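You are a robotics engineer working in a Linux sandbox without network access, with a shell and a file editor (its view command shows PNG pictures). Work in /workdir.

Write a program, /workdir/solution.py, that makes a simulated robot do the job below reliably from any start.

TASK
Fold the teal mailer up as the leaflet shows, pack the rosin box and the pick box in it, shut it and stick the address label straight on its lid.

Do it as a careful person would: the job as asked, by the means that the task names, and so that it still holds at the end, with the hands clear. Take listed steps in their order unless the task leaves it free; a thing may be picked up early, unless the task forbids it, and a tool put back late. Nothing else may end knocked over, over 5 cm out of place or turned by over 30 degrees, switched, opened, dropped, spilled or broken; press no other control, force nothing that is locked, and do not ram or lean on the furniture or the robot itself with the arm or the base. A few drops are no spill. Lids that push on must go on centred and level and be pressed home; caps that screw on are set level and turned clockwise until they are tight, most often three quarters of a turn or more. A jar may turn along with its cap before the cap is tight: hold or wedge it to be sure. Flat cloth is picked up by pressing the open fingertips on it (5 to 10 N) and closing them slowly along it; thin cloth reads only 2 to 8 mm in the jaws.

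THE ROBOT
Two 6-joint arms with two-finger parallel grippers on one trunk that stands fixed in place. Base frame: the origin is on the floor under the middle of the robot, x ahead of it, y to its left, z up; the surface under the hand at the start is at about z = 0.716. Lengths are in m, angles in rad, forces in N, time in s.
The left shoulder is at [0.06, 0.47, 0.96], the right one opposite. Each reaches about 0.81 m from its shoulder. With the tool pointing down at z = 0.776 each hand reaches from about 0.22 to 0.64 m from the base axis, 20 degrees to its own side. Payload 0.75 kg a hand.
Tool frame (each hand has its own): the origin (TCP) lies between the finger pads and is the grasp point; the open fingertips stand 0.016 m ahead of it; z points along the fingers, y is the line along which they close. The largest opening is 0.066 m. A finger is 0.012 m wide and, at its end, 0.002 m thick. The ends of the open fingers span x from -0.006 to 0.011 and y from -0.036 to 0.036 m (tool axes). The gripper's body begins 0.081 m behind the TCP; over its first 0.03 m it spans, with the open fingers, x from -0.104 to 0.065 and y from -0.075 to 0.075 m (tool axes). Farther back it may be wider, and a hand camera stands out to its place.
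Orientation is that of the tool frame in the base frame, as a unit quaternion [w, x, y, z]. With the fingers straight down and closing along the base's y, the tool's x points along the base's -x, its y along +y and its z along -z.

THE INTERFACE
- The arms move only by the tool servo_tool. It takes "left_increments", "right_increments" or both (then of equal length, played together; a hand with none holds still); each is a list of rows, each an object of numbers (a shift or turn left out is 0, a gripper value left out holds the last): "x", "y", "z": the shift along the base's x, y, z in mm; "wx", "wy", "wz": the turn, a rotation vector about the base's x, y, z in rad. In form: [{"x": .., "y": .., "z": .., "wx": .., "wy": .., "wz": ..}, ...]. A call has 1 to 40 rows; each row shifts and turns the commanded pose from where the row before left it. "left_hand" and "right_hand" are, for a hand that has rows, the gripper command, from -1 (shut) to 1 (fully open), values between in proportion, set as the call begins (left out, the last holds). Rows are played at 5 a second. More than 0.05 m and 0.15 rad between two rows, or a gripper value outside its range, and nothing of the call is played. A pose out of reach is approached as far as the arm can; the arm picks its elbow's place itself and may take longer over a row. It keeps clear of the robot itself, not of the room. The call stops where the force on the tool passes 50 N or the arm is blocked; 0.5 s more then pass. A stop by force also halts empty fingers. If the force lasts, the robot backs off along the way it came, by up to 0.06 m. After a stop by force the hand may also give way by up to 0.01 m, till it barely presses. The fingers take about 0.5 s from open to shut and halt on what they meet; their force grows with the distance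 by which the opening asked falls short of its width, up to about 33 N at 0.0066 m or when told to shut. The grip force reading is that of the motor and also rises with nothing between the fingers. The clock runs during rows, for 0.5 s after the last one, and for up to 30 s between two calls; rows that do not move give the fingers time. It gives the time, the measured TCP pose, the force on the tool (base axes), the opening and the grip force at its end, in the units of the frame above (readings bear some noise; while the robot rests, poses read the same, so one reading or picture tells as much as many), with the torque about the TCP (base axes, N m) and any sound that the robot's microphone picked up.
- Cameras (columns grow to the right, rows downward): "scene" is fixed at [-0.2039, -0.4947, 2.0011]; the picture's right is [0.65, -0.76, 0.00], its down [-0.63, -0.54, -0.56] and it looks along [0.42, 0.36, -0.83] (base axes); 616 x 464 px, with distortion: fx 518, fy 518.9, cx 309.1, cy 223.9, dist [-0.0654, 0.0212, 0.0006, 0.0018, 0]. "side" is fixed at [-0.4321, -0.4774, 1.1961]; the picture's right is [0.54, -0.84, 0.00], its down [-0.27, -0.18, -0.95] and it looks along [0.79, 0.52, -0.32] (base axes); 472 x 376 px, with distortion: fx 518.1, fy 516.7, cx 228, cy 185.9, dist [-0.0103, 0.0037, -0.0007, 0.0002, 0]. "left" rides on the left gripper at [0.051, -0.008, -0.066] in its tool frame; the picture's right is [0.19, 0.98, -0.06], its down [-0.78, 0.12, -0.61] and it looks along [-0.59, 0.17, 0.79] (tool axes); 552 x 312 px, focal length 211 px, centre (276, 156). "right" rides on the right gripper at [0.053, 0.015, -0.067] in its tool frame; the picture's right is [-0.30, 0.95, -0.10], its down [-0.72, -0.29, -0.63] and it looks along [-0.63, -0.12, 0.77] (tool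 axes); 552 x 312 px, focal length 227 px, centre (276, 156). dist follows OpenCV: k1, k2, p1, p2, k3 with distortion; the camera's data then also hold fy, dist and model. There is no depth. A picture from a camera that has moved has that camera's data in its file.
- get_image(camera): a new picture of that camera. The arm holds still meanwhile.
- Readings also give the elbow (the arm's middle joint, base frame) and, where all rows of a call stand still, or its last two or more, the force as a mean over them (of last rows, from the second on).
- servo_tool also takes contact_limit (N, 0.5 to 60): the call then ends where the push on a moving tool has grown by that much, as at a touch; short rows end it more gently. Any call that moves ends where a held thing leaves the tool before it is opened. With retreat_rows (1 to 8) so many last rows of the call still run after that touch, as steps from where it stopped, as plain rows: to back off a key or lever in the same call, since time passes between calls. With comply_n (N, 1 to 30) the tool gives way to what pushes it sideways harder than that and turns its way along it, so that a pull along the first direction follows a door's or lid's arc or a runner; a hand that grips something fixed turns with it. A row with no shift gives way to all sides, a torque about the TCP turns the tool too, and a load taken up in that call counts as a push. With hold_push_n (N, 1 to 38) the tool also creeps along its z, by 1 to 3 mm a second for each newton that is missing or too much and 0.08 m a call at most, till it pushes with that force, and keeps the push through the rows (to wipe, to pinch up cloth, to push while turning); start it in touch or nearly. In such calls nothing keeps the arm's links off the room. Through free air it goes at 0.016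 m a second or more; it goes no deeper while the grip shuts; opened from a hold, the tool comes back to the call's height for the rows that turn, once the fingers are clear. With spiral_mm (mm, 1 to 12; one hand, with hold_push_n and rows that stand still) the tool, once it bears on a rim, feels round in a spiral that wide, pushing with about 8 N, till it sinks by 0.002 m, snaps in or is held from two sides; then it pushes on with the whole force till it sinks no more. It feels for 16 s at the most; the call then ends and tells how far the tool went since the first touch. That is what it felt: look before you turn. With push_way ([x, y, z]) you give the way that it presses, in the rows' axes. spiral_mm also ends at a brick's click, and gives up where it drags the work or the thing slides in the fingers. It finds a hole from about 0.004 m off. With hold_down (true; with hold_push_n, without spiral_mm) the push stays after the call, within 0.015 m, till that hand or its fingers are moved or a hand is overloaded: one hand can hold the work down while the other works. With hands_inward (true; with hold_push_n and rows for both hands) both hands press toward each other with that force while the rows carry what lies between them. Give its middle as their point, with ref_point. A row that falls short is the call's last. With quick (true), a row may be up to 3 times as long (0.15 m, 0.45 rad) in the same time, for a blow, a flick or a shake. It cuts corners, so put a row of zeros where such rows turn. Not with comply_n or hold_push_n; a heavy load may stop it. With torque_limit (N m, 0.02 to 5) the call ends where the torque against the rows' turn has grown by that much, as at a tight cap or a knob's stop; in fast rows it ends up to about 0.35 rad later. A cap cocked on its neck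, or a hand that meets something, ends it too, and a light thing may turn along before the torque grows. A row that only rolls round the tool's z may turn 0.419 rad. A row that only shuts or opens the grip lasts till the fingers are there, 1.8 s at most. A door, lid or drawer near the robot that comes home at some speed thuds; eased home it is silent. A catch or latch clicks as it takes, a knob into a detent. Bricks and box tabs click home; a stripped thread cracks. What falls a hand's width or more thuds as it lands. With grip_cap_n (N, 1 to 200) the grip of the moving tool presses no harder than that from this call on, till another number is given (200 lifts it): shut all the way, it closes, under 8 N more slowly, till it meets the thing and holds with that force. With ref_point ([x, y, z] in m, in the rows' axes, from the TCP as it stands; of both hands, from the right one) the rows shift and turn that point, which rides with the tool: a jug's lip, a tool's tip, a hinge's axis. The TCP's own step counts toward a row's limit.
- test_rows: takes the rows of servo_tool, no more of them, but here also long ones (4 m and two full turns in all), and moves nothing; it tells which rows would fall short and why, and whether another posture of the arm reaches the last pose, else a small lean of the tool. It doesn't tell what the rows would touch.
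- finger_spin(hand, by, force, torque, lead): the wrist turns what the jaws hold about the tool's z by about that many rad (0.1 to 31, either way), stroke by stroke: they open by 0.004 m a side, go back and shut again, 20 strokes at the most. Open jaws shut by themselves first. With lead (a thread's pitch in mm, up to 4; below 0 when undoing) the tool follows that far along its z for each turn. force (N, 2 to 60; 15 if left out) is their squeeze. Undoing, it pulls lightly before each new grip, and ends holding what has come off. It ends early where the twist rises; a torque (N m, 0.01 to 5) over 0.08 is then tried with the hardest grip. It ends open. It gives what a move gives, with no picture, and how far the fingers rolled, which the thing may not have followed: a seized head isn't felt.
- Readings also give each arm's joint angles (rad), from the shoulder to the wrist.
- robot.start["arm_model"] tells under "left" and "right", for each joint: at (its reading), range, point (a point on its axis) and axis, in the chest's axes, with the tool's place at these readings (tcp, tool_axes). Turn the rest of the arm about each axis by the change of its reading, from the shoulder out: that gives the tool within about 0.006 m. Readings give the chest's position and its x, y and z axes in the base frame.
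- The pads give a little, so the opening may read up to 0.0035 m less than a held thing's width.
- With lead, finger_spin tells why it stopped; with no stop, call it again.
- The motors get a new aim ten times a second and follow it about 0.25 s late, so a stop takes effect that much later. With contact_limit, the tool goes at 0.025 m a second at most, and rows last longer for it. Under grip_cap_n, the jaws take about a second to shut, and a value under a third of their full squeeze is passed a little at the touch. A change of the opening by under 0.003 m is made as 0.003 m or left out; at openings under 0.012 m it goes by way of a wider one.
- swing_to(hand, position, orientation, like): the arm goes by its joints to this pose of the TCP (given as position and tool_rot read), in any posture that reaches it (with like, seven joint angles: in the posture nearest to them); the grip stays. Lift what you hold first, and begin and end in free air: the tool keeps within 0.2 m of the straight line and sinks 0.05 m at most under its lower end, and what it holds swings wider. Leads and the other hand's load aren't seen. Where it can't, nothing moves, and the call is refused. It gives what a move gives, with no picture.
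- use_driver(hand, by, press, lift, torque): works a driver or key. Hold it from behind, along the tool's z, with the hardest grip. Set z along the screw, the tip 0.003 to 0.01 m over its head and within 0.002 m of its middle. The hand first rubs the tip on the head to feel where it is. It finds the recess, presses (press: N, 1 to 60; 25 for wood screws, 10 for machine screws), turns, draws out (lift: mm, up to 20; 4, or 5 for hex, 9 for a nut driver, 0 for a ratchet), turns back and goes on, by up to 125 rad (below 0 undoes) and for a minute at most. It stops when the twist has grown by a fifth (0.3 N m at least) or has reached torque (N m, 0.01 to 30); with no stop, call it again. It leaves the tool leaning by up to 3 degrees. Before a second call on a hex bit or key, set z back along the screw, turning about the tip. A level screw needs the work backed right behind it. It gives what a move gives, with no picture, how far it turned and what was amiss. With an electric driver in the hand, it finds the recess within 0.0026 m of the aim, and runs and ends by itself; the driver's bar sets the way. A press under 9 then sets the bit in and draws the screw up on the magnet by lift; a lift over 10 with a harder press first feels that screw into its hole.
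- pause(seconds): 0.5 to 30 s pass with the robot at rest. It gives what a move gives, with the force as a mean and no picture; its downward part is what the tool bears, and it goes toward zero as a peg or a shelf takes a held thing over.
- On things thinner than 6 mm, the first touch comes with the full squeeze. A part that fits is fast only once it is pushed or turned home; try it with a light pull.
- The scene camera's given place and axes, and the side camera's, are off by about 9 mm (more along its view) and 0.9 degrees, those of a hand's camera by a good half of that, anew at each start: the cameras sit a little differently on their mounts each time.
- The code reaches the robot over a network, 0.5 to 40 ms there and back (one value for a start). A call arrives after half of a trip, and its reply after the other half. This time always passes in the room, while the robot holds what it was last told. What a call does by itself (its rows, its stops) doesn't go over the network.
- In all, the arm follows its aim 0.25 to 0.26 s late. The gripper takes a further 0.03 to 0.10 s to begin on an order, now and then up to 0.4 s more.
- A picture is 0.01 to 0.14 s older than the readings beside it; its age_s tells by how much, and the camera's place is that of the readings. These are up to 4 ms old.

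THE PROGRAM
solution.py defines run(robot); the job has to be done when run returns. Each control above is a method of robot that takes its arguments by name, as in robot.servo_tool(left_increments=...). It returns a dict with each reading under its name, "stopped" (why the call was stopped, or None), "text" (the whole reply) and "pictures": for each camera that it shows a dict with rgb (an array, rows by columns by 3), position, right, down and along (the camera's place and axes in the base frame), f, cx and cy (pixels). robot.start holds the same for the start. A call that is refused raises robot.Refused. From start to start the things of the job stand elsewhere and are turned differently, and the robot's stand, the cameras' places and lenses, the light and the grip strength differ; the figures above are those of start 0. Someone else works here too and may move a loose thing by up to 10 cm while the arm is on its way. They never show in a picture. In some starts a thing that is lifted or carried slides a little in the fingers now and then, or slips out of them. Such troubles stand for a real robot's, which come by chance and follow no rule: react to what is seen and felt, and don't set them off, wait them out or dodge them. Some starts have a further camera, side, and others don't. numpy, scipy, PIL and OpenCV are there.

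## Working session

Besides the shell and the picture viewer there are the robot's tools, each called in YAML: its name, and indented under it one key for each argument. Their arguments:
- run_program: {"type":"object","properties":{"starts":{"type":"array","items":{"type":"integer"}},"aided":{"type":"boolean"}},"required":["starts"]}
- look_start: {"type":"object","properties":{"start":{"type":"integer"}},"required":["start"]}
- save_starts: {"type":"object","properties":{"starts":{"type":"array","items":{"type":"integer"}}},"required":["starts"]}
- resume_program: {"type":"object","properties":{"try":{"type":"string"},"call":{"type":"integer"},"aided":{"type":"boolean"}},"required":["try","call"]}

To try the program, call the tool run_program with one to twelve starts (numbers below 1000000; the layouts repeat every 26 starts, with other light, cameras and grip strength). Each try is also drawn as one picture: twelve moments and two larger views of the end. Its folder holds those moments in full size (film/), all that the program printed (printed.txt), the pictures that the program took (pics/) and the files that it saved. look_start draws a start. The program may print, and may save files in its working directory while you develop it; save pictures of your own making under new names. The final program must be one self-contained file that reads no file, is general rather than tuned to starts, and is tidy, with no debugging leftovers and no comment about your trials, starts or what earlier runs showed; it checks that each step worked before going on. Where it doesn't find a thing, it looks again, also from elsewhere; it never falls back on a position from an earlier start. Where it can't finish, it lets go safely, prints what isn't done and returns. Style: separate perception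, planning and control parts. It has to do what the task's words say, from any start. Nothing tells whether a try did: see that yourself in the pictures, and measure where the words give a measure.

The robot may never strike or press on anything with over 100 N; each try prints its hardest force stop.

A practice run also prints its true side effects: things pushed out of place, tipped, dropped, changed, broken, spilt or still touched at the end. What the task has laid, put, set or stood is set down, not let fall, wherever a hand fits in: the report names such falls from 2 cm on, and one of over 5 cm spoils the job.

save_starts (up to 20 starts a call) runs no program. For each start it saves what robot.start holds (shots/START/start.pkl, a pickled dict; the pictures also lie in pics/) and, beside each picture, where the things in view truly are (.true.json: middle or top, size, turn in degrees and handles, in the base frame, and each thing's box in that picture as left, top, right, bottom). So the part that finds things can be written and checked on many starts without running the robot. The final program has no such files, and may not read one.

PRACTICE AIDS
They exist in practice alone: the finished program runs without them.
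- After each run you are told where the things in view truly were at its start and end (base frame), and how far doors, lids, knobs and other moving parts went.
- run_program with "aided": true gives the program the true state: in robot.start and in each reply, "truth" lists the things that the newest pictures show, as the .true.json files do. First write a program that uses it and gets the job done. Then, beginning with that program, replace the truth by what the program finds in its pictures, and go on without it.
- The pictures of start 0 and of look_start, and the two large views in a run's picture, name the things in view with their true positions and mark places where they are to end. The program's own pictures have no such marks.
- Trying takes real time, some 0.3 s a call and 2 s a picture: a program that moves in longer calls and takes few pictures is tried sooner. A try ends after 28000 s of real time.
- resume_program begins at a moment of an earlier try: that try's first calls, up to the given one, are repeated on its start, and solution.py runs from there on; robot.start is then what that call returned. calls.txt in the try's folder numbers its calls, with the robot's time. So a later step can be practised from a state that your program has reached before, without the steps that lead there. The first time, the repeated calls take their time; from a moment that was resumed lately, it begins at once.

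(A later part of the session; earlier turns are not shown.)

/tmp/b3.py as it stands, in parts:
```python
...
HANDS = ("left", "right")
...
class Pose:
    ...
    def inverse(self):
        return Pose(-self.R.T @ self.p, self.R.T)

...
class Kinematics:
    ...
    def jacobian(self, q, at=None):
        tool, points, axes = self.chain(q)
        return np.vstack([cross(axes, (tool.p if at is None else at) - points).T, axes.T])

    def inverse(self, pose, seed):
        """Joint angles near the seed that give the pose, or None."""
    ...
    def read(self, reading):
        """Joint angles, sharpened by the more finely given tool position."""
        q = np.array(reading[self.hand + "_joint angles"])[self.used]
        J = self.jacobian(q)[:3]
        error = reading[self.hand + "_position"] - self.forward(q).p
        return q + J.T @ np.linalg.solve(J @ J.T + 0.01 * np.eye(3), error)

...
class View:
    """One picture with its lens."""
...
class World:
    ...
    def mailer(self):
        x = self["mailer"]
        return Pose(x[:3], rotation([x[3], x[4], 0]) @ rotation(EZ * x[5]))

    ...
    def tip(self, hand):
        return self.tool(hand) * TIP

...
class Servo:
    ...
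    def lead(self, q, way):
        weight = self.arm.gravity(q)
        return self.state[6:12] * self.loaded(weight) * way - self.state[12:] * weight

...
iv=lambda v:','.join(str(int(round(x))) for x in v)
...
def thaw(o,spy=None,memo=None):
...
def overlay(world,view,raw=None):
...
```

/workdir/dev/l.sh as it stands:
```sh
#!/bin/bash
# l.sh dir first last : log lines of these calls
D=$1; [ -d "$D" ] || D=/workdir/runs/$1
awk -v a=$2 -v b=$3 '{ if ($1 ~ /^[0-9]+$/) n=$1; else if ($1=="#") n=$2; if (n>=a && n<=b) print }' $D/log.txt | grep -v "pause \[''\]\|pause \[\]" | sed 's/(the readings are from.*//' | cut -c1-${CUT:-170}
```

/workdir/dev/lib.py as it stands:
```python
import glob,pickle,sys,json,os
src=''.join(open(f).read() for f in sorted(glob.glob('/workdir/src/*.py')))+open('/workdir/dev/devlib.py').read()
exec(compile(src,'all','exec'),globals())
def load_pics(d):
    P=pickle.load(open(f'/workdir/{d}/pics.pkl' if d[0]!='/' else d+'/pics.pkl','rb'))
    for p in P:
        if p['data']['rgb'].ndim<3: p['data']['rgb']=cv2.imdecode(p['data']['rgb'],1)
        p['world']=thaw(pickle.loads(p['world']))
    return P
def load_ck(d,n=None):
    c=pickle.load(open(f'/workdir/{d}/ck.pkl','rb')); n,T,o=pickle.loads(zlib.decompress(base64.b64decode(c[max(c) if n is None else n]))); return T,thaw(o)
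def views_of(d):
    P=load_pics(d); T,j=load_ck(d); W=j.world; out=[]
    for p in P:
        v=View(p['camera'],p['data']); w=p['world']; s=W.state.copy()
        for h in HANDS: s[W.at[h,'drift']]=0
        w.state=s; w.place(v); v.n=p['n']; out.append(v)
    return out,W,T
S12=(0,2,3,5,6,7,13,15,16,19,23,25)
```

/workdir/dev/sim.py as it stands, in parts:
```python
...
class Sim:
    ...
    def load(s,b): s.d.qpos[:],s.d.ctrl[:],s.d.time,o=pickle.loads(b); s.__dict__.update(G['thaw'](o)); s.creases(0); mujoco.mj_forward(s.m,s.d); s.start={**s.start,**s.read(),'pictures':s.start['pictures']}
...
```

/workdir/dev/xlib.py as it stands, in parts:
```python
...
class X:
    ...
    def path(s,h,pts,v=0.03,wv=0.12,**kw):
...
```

```bash
cd /workdir && cat >> dev/lib.py <<'EOF'

def allck(d):
    c=pickle.load(open(f'{d}/ck.pkl','rb'))
    def get(n):
        if n in c: r=pickle.loads(zlib.decompress(base64.b64decode(c[n]))); return r[1],thaw(r[2])
    return get,sorted(c)
EOF
cat > dev/tforce.py <<'EOF'
exec(open('/workdir/dev/lib.py').read())
R=[]
for d in sys.argv[1:]:
    get,ns=allck(d)
    for n in ns:
        T,j=get(n); w=j.world
        for h in HANDS:
            p=j.arms.push[h]; F=np.array(j.arms.reading[h+'_contact_force'])
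            if np.linalg.norm(F)<30: continue
            s=j.arms.servos[h]; a=w.arms[h]; q=w.joints[h]; J=a.jacobian(q)
            fr=np.linalg.solve(J.T,s.STIFFNESS*(s.lead(q,s.way)-s.lead(q,0)))[:3]
            t=w.mailer.inverse()*w.tip(h); key=(d,h,tuple(t.p.round(2)))
            if key not in [r[0] for r in R]: R.append((key,np.linalg.norm(F),f"{d[-2:]} {n} {h[0]} at {iv(t.p*1e3)} r{np.linalg.norm((w.tip(h).p-a.points[0])[:2]):.2f} read {iv(F)} push {iv(-p[:3])} fr {iv(-fr)}"))
for r in sorted(R,key=lambda r:-r[1])[:int(os.environ.get('N',30))]: print(r[2])
EOF
python3 dev/tforce.py runs/058_*; dev/l.sh 058_start6 202 204
```

```text
13 411 l at 36,20,90 r0.57 read 2,7,48 push 0,0,0 fr -7,9,9
t6 120 r at 41,-17,6 r0.42 read -8,-3,46 push 0,0,20 fr -1,0,14
13 414 l at 40,28,90 r0.58 read -7,18,43 push 0,0,0 fr -39,45,3
13 307 l at -67,-15,68 r0.47 read -7,4,45 push 0,0,20 fr 1,-1,13
13 305 l at -67,-15,68 r0.47 read -7,4,45 push 0,0,20 fr 1,-1,13
13 445 l at -97,150,48 r0.58 read -10,1,44 push 0,0,3 fr -4,2,11
t3 289 r at 64,15,65 r0.50 read -14,-11,40 push 0,0,20 fr -14,-6,18
t9 145 l at -146,0,6 r0.46 read -7,5,43 push 0,0,20 fr -2,0,13
13 212 l at -146,1,6 r0.44 read -6,4,43 push 0,0,20 fr -1,1,12
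20 188 r at 144,-12,6 r0.44 read -5,-3,43 push 0,0,20 fr -3,-1,13
20 311 l at -68,-14,67 r0.48 read -7,1,42 push 0,0,20 fr -1,-1,14
t3 120 l at -146,-1,5 r0.47 read -7,4,42 push 0,0,20 fr -2,0,13
t2 154 r at 42,-15,5 r0.47 read -6,-7,42 push 0,0,20 fr -1,-1,14
20 265 r at 145,1,6 r0.47 read -5,-5,41 push 0,0,20 fr -3,-1,14
20 240 l at -147,0,5 r0.44 read -4,0,42 push 0,0,20 fr -1,0,14
13 114 r at 145,1,6 r0.44 read -4,0,41 push 0,0,20 fr -2,0,14
20 126 l at -146,-1,5 r0.46 read -6,3,40 push 0,0,20 fr -2,1,13
t3 152 r at 143,-3,5 r0.43 read -6,2,40 push 0,0,20 fr -2,1,15
20 442 r at 70,-13,68 r0.53 read -4,-6,39 push 0,0,20 fr -3,-2,14
t2 159 r at 42,-14,5 r0.47 read -3,-4,40 push 0,0,20 fr -1,-1,14
13 261 r at 144,-1,5 r0.48 read -4,-3,39 push 0,0,20 fr -2,-1,13
t3 282 l at -71,-14,67 r0.54 read -5,4,38 push 0,0,20 fr -1,0,13
20 272 l at -61,16,66 r0.51 read -5,-2,38 push 0,0,20 fr -2,0,14
13 88 l at -44,-10,5 r0.49 read -1,5,37 push 0,0,20 fr -1,1,12
13 268 l at -60,17,68 r0.50 read -5,-1,37 push 0,0,20 fr -1,-1,13
13 410 l at 35,19,90 r0.57 read -3,14,33 push 0,0,0 fr -39,45,3
t3 170 r at 146,0,5 r0.43 read -2,1,36 push 0,0,20 fr -2,0,15
t3 107 r at 43,-11,5 r0.50 read -3,1,35 push 0,0,20 fr -3,-1,14
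t6 182 r at 101,-82,13 r0.34 read -13,-10,31 push 0,0,20 fr -14,-10,14
t9 120 l at -43,-11,6 r0.54 read -3,4,34 push 0,0,20 fr -2,3,12
202 R 229,-40,150 |
  plan L R370,0/-90 L R R R L355,0/-82 L
# 202 fold_ears left
203 R 146,-1,12 w60.0 |
204 R 146,-1,7 e0,-1,4 | RT=1 M376,-119,719/-88 stopped in row 5 (right hand): the force on the tool passed its limit at 58 N 
```

```bash
cd /workdir && dev/l.sh 058_start13 356 404 | grep -v "|$"; echo; dev/l.sh 058_start2 52 92 | grep -v "|$"
```

```text
# 356 pack rosin box
  see le 88 0.83 err 3,-1/0.3
  see ri 144 0.59 err 3,-1/0.3
# 360 take_box rosin box
363 L -218,-151,50 | R284,291,736/-65
  note rosin box 0.44 233,270/112 err -51,-21,-10/-2
365 L -224,-150,31 w57.8 | R294,294,736/-64
# 369 look_around
  note feeder 0.90 466,-251/-92 err 4,3,0/9
  note rosin box 0.59 298,288/110 err 4,-6,-10/-6
  note pick box 0.52 374,24/90 err 2,1,-12/0
  note rosin box 0.87 299,291/115 err 5,-3,-10/-1
393 L -248,-86,37 | R295,297,764/-65/t1
394 L -214,0,45 | R378,261,771/89
  see si 55 0.47 err 3,0/0.3
  see ri 140 0.78 err 3,0/0.3
398 L -31,-2,86 | R375,78,812/90/t1
# 398 put_box left 380,75/-91
399 L -31,-3,13 e0,-1,4 | M379,43,727/-91 R373,79,739/89 P373,22,738/-91
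401 L -31,-2,85 | LT=94 M379,45,727/-91 R373,80,739/89 P372,23,738/-91
  note rosin box 0.83 376,74/-92 err 3,-6,-10/-1

  note stand 1.46 650,288/-116
  note wall 1.97 774,-196/-99
  note feeder 0.77 234,-383/-92 err 0,-1,0/-4
  note rosin box 0.47 318,276/70 err -1,-2,-11/10
  note pick box 0.75 414,220/50 err 0,2,-9/1
  plan L355,-60/-90 R R385,20/-82 L R L R L R L L
# 55 take_box rosin box
58 L -271,-246,50 | R268,197,740/-122
  note rosin box 0.47 320,277/59 err 52,80,-11/2
# 64 look_around
  note feeder 0.78 234,-379/-92 err 0,3,0/-4
  note rosin box 0.46 266,192/60 err -2,-5,-11/2
  note pick box 0.75 414,216/50 err 0,-2,-9/1
  note rosin box 0.82 268,197/59 err 0,0,-11/2
87 L -179,-238,4 e0,0,-2 w36.6 | R268,198,740/-121
88 L -180,-238,37 | R269,199,774/-121
89 L -295,-325,37 | R271,343,774/-121
# 89 put_box left 270,344/59
90 L -294,-326,4 | R269,343,740/-121
# 92 take_box pick box
   tight left j5 0.82 slack 0.01
   tight left j5 0.82 slack 0.01
```

```bash
cd /workdir && dev/l.sh 058_start6 146 172 | grep -v "plan"; echo; for n in 13 20 3; do grep -c . runs/058_start$n/log.txt; grep "tight" runs/058_start$n/log.txt | sort | uniq -c | sort -rn | head -3; done
```

```text
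146 L -231,-40,149 w66.1 |
  see le 246 0.91 err 0,1/-0.4
  see ri 245 0.84 err 0,1/-0.4
# 150 drag 370,-120/-90
151 L -140,-14,52 e5,4,12 F-10,-2,12 w0.0 | back=86 M333,-107,719/-83
152 R 146,-19,41 w0.0 | RFE=1
153 L -145,-18,11 R 145,-19,12 |
154 L -120,37,1 e2,1,-1 R 167,-3,2 | LW=-2 M360,-123,719/-88
155 L -144,-19,102 R 145,-19,102 | RW=1 M360,-124,719/-88
156 L -230,-40,150 w66.1 | back=73
157 R 230,-40,151 w65.5 |
  see sc 115 0.36 err 0,2/0.5 back+16
  see le 155 0.56 err 1,2/0.4 back+16
  see ri 147 0.49 err 1,2/0.4 back+16
  SYNC back 89->73
# 161 drag 370,-120/-90
162 L -143,-19,38 e2,-1,-2 w0.0 |
163 R 146,-19,41 w0.0 |
164 L -145,-19,11 R 146,-19,12 |
165 L -147,-5,1 e1,-3,0 R 142,-14,2 F6,-8,12 | M368,-122,719/-89
166 L -144,-19,103 e1,-1,1 R 145,-19,102 | M369,-122,719/-90
167 L -230,-40,149 w65.8 |
168 R 230,-40,151 w66.1 |
  see le 263 0.92 err 0,2/0.4
  see ri 258 0.88 err 0,2/0.5
# 172 fold_front_wall right

433
      2    tight right j5 0.21 slack 0.65
      2    tight right j5 0.21 slack 0.42
476
      2    tight left j5 0.25 slack 0.12
306
      2    tight left j5 1.58 slack 0.05
      2    tight left j5 1.27 slack 0.05
      2    tight left j5 0.25 slack 0.41
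```

```bash
cd /workdir && dev/l.sh 058_start20 105 470 | grep -v "|$\|see \|plan\|pause" | cut -c1-130
```

```text
107 R 40,-13,5 e0,2,2 F-1,-1,31 | M378,4,715/-97
   tight left j5 0.25 slack 0.12
   tight left j5 0.25 slack 0.12
115 L -107,31,47 e-2,1,2 w54.6 | back=83 LBE=24 LW=-2 M377,4,715/-97
117 L -174,32,123 w53.9 | back=39 LBE=10 LW=-1
118 L -231,-39,150 w65.7 | RW=-1
119 R 46,-15,101 | M376,4,715/-97
# 124 fold_back_wall right
126 L -146,-1,5 F-3,-6,40 | LT=1
131 R 66,182,33 e0,2,1 | back=41 LFE=1 RW=2
132 R 71,12,40 e0,17,17 F4,4,19 | back=144 LBE=-13 LT=2 RBE=-12
134 R 179,113,95 | back=89 LBE=-17 RBE=-15
136 L -152,-2,102 e-1,-2,-1 | lid=2 LT=1
# 141 fold_front_wall right
142 R 100,-85,31 | RFE=1
151 R 100,-81,13 e1,-4,0 F11,-8,27 w60.5 | front=25 RFE=3 M377,4,715/-97
152 R 98,-78,74 w66.0 | front=6 back=88 lid=1 RFE=1 M378,5,715/-97
155 L -147,0,5 F-4,-6,40 | M379,5,715/-97
161 R -5,-51,47 e0,-9,-3 | front=54 LO=3 LT=2 M383,5,719/-96/tilt3
162 R -10,6,39 e-5,-7,14 F9,-9,21 w43.7 | front=145 LFE=-15 RFE=-15 M385,5,715/-95
164 R 100,-59,106 | front=87 M385,5,715/-96
166 L -152,0,103 | LT=1 M384,6,715/-96
# 172 drag 415,-80/-82
176 L -51,-18,1 e2,0,-1 R 233,56,3 e5,4,1 | M405,-72,715/-84
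177 L -147,-17,102 R 146,-18,101 | RW=1 M404,-71,715/-84
# 183 fold_ears left
184 R 146,-1,13 w59.8 | front=86 back=84
185 R 146,1,6 e0,1,3 F2,-5,43 | RT=1 M405,-71,715/-84
190 L -130,57,11 e-1,3,0 | LBE=12
191 L -126,58,19 e-2,2,0 w48.4 | LBE=33 RO=2 M405,-71,717/-84/tilt2
192 L -68,59,36 | back=70 LBE=131 M405,-71,715/-84
193 L -67,51,39 w8.4 | back=88 LBE=168 LW=1 M405,-71,715/-85
195 L -144,44,111 w48.4 | back=87? LBE=96 M406,-71,715/-85
197 L -130,-57,10 e-1,-3,-1 | LFE=16
198 L -125,-57,17 e-1,-1,-2 w48.0 | LFE=38 RO=2 M406,-71,717/-85/tilt2
199 L -68,-57,36 e-1,2,-1 | front=74 LFE=127 M406,-71,715/-85
200 L -68,-52,36 e-1,-2,-1 w9.0 | front=93 LFE=167
202 L -145,-42,110 w48.0 | LFE=94
203 L -231,-39,148 e-1,1,-2 w66.0 | front=85 back=81
204 R 152,-2,101 e1,-2,-2 | M407,-71,715/-83
# 209 drag 370,40/-90
213 L -263,-26,1 e-3,-2,0 R 27,-61,2 e-2,1,1 | M375,27,715/-91
214 L -145,-19,100 R 145,-17,101 | M374,26,715/-91
215 L -230,-40,149 w66.0 | back=80
# 220 fold_ears right
222 L -146,-1,5 e0,-1,2 F-3,-6,44 | LT=1 M375,26,715/-91
227 R 129,56,12 e0,2,1 | RBE=13
228 R 126,59,18 e2,3,-1 w48.4 | LO=1 RBE=33 M375,26,717/-91/tilt1
229 R 68,60,36 | back=72 RBE=128 M375,26,715/-91
230 R 67,52,37 e0,2,0 w9.0 | back=89 RBE=165
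232 R 146,44,111 w48.0 | RBE=93
234 R 129,-55,10 | RFE=13
235 R 126,-55,17 e2,1,-2 w48.0 | LO=2 RFE=37 M375,26,717/-91/tilt2
236 R 68,-58,36 e1,1,-1 | front=73 RFE=127 M376,26,715/-91
237 R 67,-51,36 w9.3 | front=88 RFE=164
239 R 145,-42,109 w48.4 | RFE=93
240 R 229,-40,150 w66.0 | front=83 back=83
# 246 fold_side left
255 L -193,-2,1 e-1,-2,2 | M375,27,715/-91
258 L -189,-3,13 e-5,-3,0 F-12,-11,28 w60.8 | LI=24
259 L -187,0,73 w65.7 | LI=6 M376,25,715/-91
262 R 146,2,6 e0,2,3 F5,-5,41 | RT=1 M377,25,715/-91
267 L -53,-7,106 | LT=17 LI=58
268 L -208,-21,136 | LT=4 LI=27
269 L -201,14,60 e-1,-1,-2 w13.9 | LO=24
270 L -62,16,70 e0,1,-4 F0,-2,15 | LFE=96 LBE=97 LO=90 LT=54 LI=54
271 L -61,16,66 e1,1,-2 F2,-5,37 | LFE=94 LBE=99 LO=89 LT=85 LI=18
273 L -212,-15,144 | front=84 back=85 LFE=92? LBE=95? LO=88? LT=53 LI=36
# 273 lock_side left
274 L -160,-4,65 w49.9 | LFE=89 LBE=92 LO=49
275 L -72,-2,41 | front=85 LFE=93 LO=88 LT=77 LI=52
276 L -85,-2,28 e2,0,2 w41.8 | LFE=89 LBE=89 LO=89 LT=93 LI=66
277 L -90,-2,30 e2,0,4 w33.2 | LT=78 LI=90 M378,25,715/-91 stopped in row 3 (left hand): the held thing left the tool; the command
279 L -94,-3,28 e1,0,2 w26.4 | LFE=90 LBE=90 LO=90 LT=70 LI=107 stopped in row 3 (left hand): the held thing left the tool; the co
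281 L -91,-3,30 e4,-1,4 w15.8 | LT=63 LI=117 RO=1 M378,25,716/-91/tilt1
282 L -92,-3,28 e3,-1,1 w16.7 | LT=66 LI=114 M378,25,715/-91
283 L -93,-3,27 e2,-1,1 F7,0,15 w17.4 | LT=74 LI=107
284 L -92,-3,25 e3,-1,-1 F11,3,22 | LT=80 LI=101 heard: click, click
285 L -91,-3,31 e4,-1,1 w16.7 | front=87 LI=100 RO=2 M378,25,718/-91/tilt2
286 L -91,-4,29 e-2,-1,-3 w39.7 | LI=99 M378,25,715/-91
288 L -231,-40,147 e-1,0,-3 w65.7 | front=88 back=88
289 R 152,-2,100 e1,-2,-3 | M377,24,715/-90
# 294 fold_side right
301 R 194,-1,2 e2,-1,3 | M376,23,715/-91
304 R 188,-1,14 e4,-1,1 F13,-10,29 w60.1 | RI=24 M376,24,715/-90
305 R 185,0,74 w66.0 | RI=5 M378,28,715/-90
308 L -72,-14,67 F-1,-7,42 | LT=95 LI=85
313 R 52,-8,107 | LI=86 RT=17 RI=57
314 R 206,-21,137 | RT=4 RI=27
315 R 199,15,62 w13.9 | RO=24
316 R 61,14,70 e-1,-1,-4 F1,-3,15 | RO=90 RT=59 RI=54
317 R 60,15,65 e-2,0,-3 F0,-9,31 w15.2 | RFE=92 RBE=92 RO=88 RT=94 RI=26
319 R 211,-14,144 w13.9 | RFE=89? RBE=89? RT=58 RI=36
# 319 lock_side right
320 R 158,-5,66 w50.2 | RO=49
321 R 73,-2,42 e0,0,2 | RFE=93 RBE=93 RO=87 RT=80 RI=49
322 R 85,-2,28 e-3,0,2 w42.2 | RFE=89 RBE=89 RO=89 RT=96 RI=63
323 R 88,-2,29 e-4,0,4 w31.9 | RT=84 RI=82 M379,28,715/-90 stopped in row 3 (right hand): the held thing left the tool; the comman
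324 L -68,-14,67 F-1,-5,40 | RT=85
325 R 92,-2,31 e-2,1,5 w26.4 | LT=94 RFE=90 RBE=90 RO=90 RT=70 RI=106 stopped in row 3 (right hand): the held thing left the tool;
326 L -68,-13,67 F-1,-6,41 w49.9 | RI=107
327 R 91,-2,31 e-4,1,5 w15.5 | LT=95 RT=61 RI=119
328 R 91,-1,31 e-4,1,4 w16.1 | RT=62 RI=117
329 R 91,-2,29 e-3,1,3 F-6,0,17 w16.7 | LI=85 RT=80 RI=100 heard: click, click
330 R 91,-2,30 e-3,1,0 | LI=86 RT=81
332 R 133,-21,116 e3,-1,-4 | front=89 RT=80
333 R 232,-41,147 e2,-1,-3 w65.7 | back=89
334 L -133,-27,96 e-1,0,-2 | M380,30,715/-90
# 339 pack pick box
# 343 take_box pick box
  note pick box 0.98 399,394/140 err 4,1,-9/-0
350 L -363,16,4 w43.7 | P396,393,723/139
351 L -364,14,36 | P393,393,755/139/t1
352 L -217,-1,44 | P381,248,764/-88/t1
353 L -215,0,45 | P382,247,765/-90/t1
357 L 27,-3,85 | P379,4,805/-90/t1
# 357 put_box left 381,4/-90
358 L 25,-4,7 e-2,-2,-2 | P378,7,727/-90
359 L 24,-3,7 e-3,-1,-2 w52.7 | P378,7,726/-90
360 L 26,-1,84 | P378,8,726/-91
  note pick box 1.00 379,7/-91 err 1,-1,-9/0
# 364 pack rosin box
# 368 take_box rosin box
  note rosin box 0.89 229,303/90 err 4,-2,-11/0
375 L -272,-152,5 w41.8 | R226,304,725/-90
376 L -272,-153,38 | R226,304,757/-91
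377 L -215,0,43 | R382,246,763/89/t1
381 L -32,-2,85 | R380,63,805/89/t1
# 381 put_box left 381,62/-90
382 L -32,-3,9 | R379,64,728/90
384 L -30,-2,84 | M379,31,715/-90 R379,65,728/90 P378,9,726/-91
  note rosin box 1.00 380,65/-93 err 1,0,-11/-3
# 388 fold_tuck right
390 L -72,-12,68 F-8,-10,45 | LT=94 M380,31,715/-90
397 R 51,30,137 e-3,-8,-3 w2.8 | lid=14 tuck=142 LT=95 RW=-29 M386,30,716/-88/tilt1 R383,65,729/92/t1 P385,8,728/-88/t1
399 R 53,21,167 w1.9 | front=90 back=90 lid=6 tuck=84 LI=85 RI=99? RW=-12 M390,31,715/-87 R386,65,728/93 P390,8,726/-87
400 R 163,-7,168 w36.0 | M389,31,715/-87 P390,8,727/-87
401 R 231,-40,149 w66.0 | P390,9,726/-87
402 L -132,-26,99 | M388,33,715/-87 R385,68,728/93 P388,11,726/-87
# 407 fold_wing right
409 L -72,-13,68 F-4,-8,45 | LT=94 LI=86
414 R 127,55,118 e3,2,0 | lid=3 P388,10,726/-87
415 R 122,59,119 e3,5,1 w47.4 | back=91 lid=5 RW=20
416 R 59,55,117 | lid=-3 RW=132
417 R 58,49,117 w6.5 | lid=2 RW=172
419 R 159,40,119 w48.0 | lid=-1 RW=93
421 L -133,-26,99 | M388,34,715/-87 P388,11,726/-88
# 426 shift left 385,20/-82
427 L -93,-6,41 e-3,-3,-1 w39.7 | back=90 tuck=108 M389,33,715/-88 R386,67,728/93 P389,10,726/-88
428 L -93,-7,40 e-3,-4,-2 w8.7 | LI=87 M389,37,715/-88 R386,71,728/92 P388,14,726/-88
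429 L -76,-17,42 e-2,0,-2 | LT=93 M387,23,716/-83/tilt1 R381,56,730/97/t1 P389,-1,727/-83/t1
430 L -91,-3,42 e-2,0,-2 w39.7 | tuck=106 LT=92 M387,22,715/-83 R381,56,728/97 P389,-1,726/-83
431 L -157,-3,112 e2,0,0 | tuck=87
# 437 fold_wing left
438 R 72,-12,78 w49.9 | RW=96 M388,22,715/-83 R382,56,728/98 P390,-1,726/-83
439 R 70,-11,68 e-2,1,0 F5,-5,39 | tuck=86 RT=94 RI=86 RW=93 M389,23,715/-83 R383,56,728/97
443 L -125,75,118 w0.0 | P391,-1,726/-83
444 L -126,56,118 e-2,3,0 | lid=1 LW=4
445 L -123,59,119 e-4,4,1 w48.0 | lid=5 LW=24
446 L -59,57,117 w48.7 | lid=-5 LW=133
447 L -58,51,118 w8.1 | lid=2 LW=167
449 L -159,42,119 w48.0 | lid=-1 LW=94
450 L -230,-39,151 w66.0 | P391,0,726/-83
451 R 132,-26,98 | RT=93 M389,22,715/-83 R383,56,728/98 P391,-1,726/-83
  SYNC LW 102->94
# 456 shut_lid left
462 L -11,-6,116 e-1,5,3 | back=91 lid=34 tuck=111 M388,22,715/-83 R382,56,728/98 P390,-1,726/-83
463 L -11,-9,112 e-1,2,3 w40.3 | lid=37 tuck=127 M383,22,715/-82 R378,56,728/98 P386,-1,726/-83
464 L -11,-10,108 e-1,1,4 w34.7 | lid=38 tuck=137 M380,22,715/-82 R375,56,728/98 P383,-1,726/-83
465 L -10,-24,78 e0,-2,2 w35.3 | lid=68 tuck=136 M383,21,715/-82 R377,55,728/98 P385,-2,726/-83
466 L -10,-26,81 e0,1,3 w43.4 | lid=66 tuck=123 M384,22,715/-82 R378,56,728/98 P386,-2,726/-82
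467 L -11,-30,82 e-1,2,0 w54.6 | lid=70 tuck=104
468 L -12,-34,64 e-2,1,-1 | front=89 lid=90 tuck=89 M382,24,715/-82 R376,57,728/99 P385,0,726/-82
469 L -12,-34,64 e-2,1,-2 F6,4,18 | lid=91 tuck=88
```

```bash
cd /workdir && cat > dev/pics.py <<'EOF'
# pics.py dir cols scale over n1 n2 ... : the program's pictures with these call numbers
exec(open('/workdir/dev/lib.py').read())
d=sys.argv[1]; d=d if os.path.isdir(d) else 'runs/'+d; cols=int(sys.argv[2]); sc=float(sys.argv[3]); ns=[]
for a in sys.argv[5:]:
    a=a.split('-'); ns+=range(int(a[0]),int(a[-1])+1)
P=load_pics(d); get,cks=allck(d); out=[]
for p in P:
    if p['n'] not in ns: continue
    if sys.argv[4]=='1': im=cv2.resize(overlay(get(min(c for c in cks if c>=p['n']))[1].world,View(p['camera'],p['data'])),None,fx=.5*sc,fy=.5*sc,interpolation=cv2.INTER_AREA)
    else:
        im=p['data']['rgb'][:,:,::-1]; im=cv2.resize(im[::-1,::-1] if p['camera'] in HANDS else im,None,fx=sc,fy=sc,interpolation=cv2.INTER_AREA if sc<1 else cv2.INTER_CUBIC)
    H,W=int(312*sc),int(552*sc); t=np.zeros((H,W,3),'u1'); y=max(0,(im.shape[0]-H)//2); x=max(0,(im.shape[1]-W)//2); c=im[y:y+H,x:x+W]; t[:c.shape[0],:c.shape[1]]=c
    cv2.putText(t,f"{p['n']} {p['camera']}",(3,14),0,.5,(0,0,255),1); out.append(t)
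while len(out)%cols: out.append(out[0]*0)
cv2.imwrite('v/a.png',np.vstack([np.hstack(out[i:i+cols]) for i in range(0,len(out),cols)]))
EOF
python3 dev/pics.py 058_start20 3 0.9 0 168-169 207-208 244-245 292-293 473
```

```text
(no output)
```

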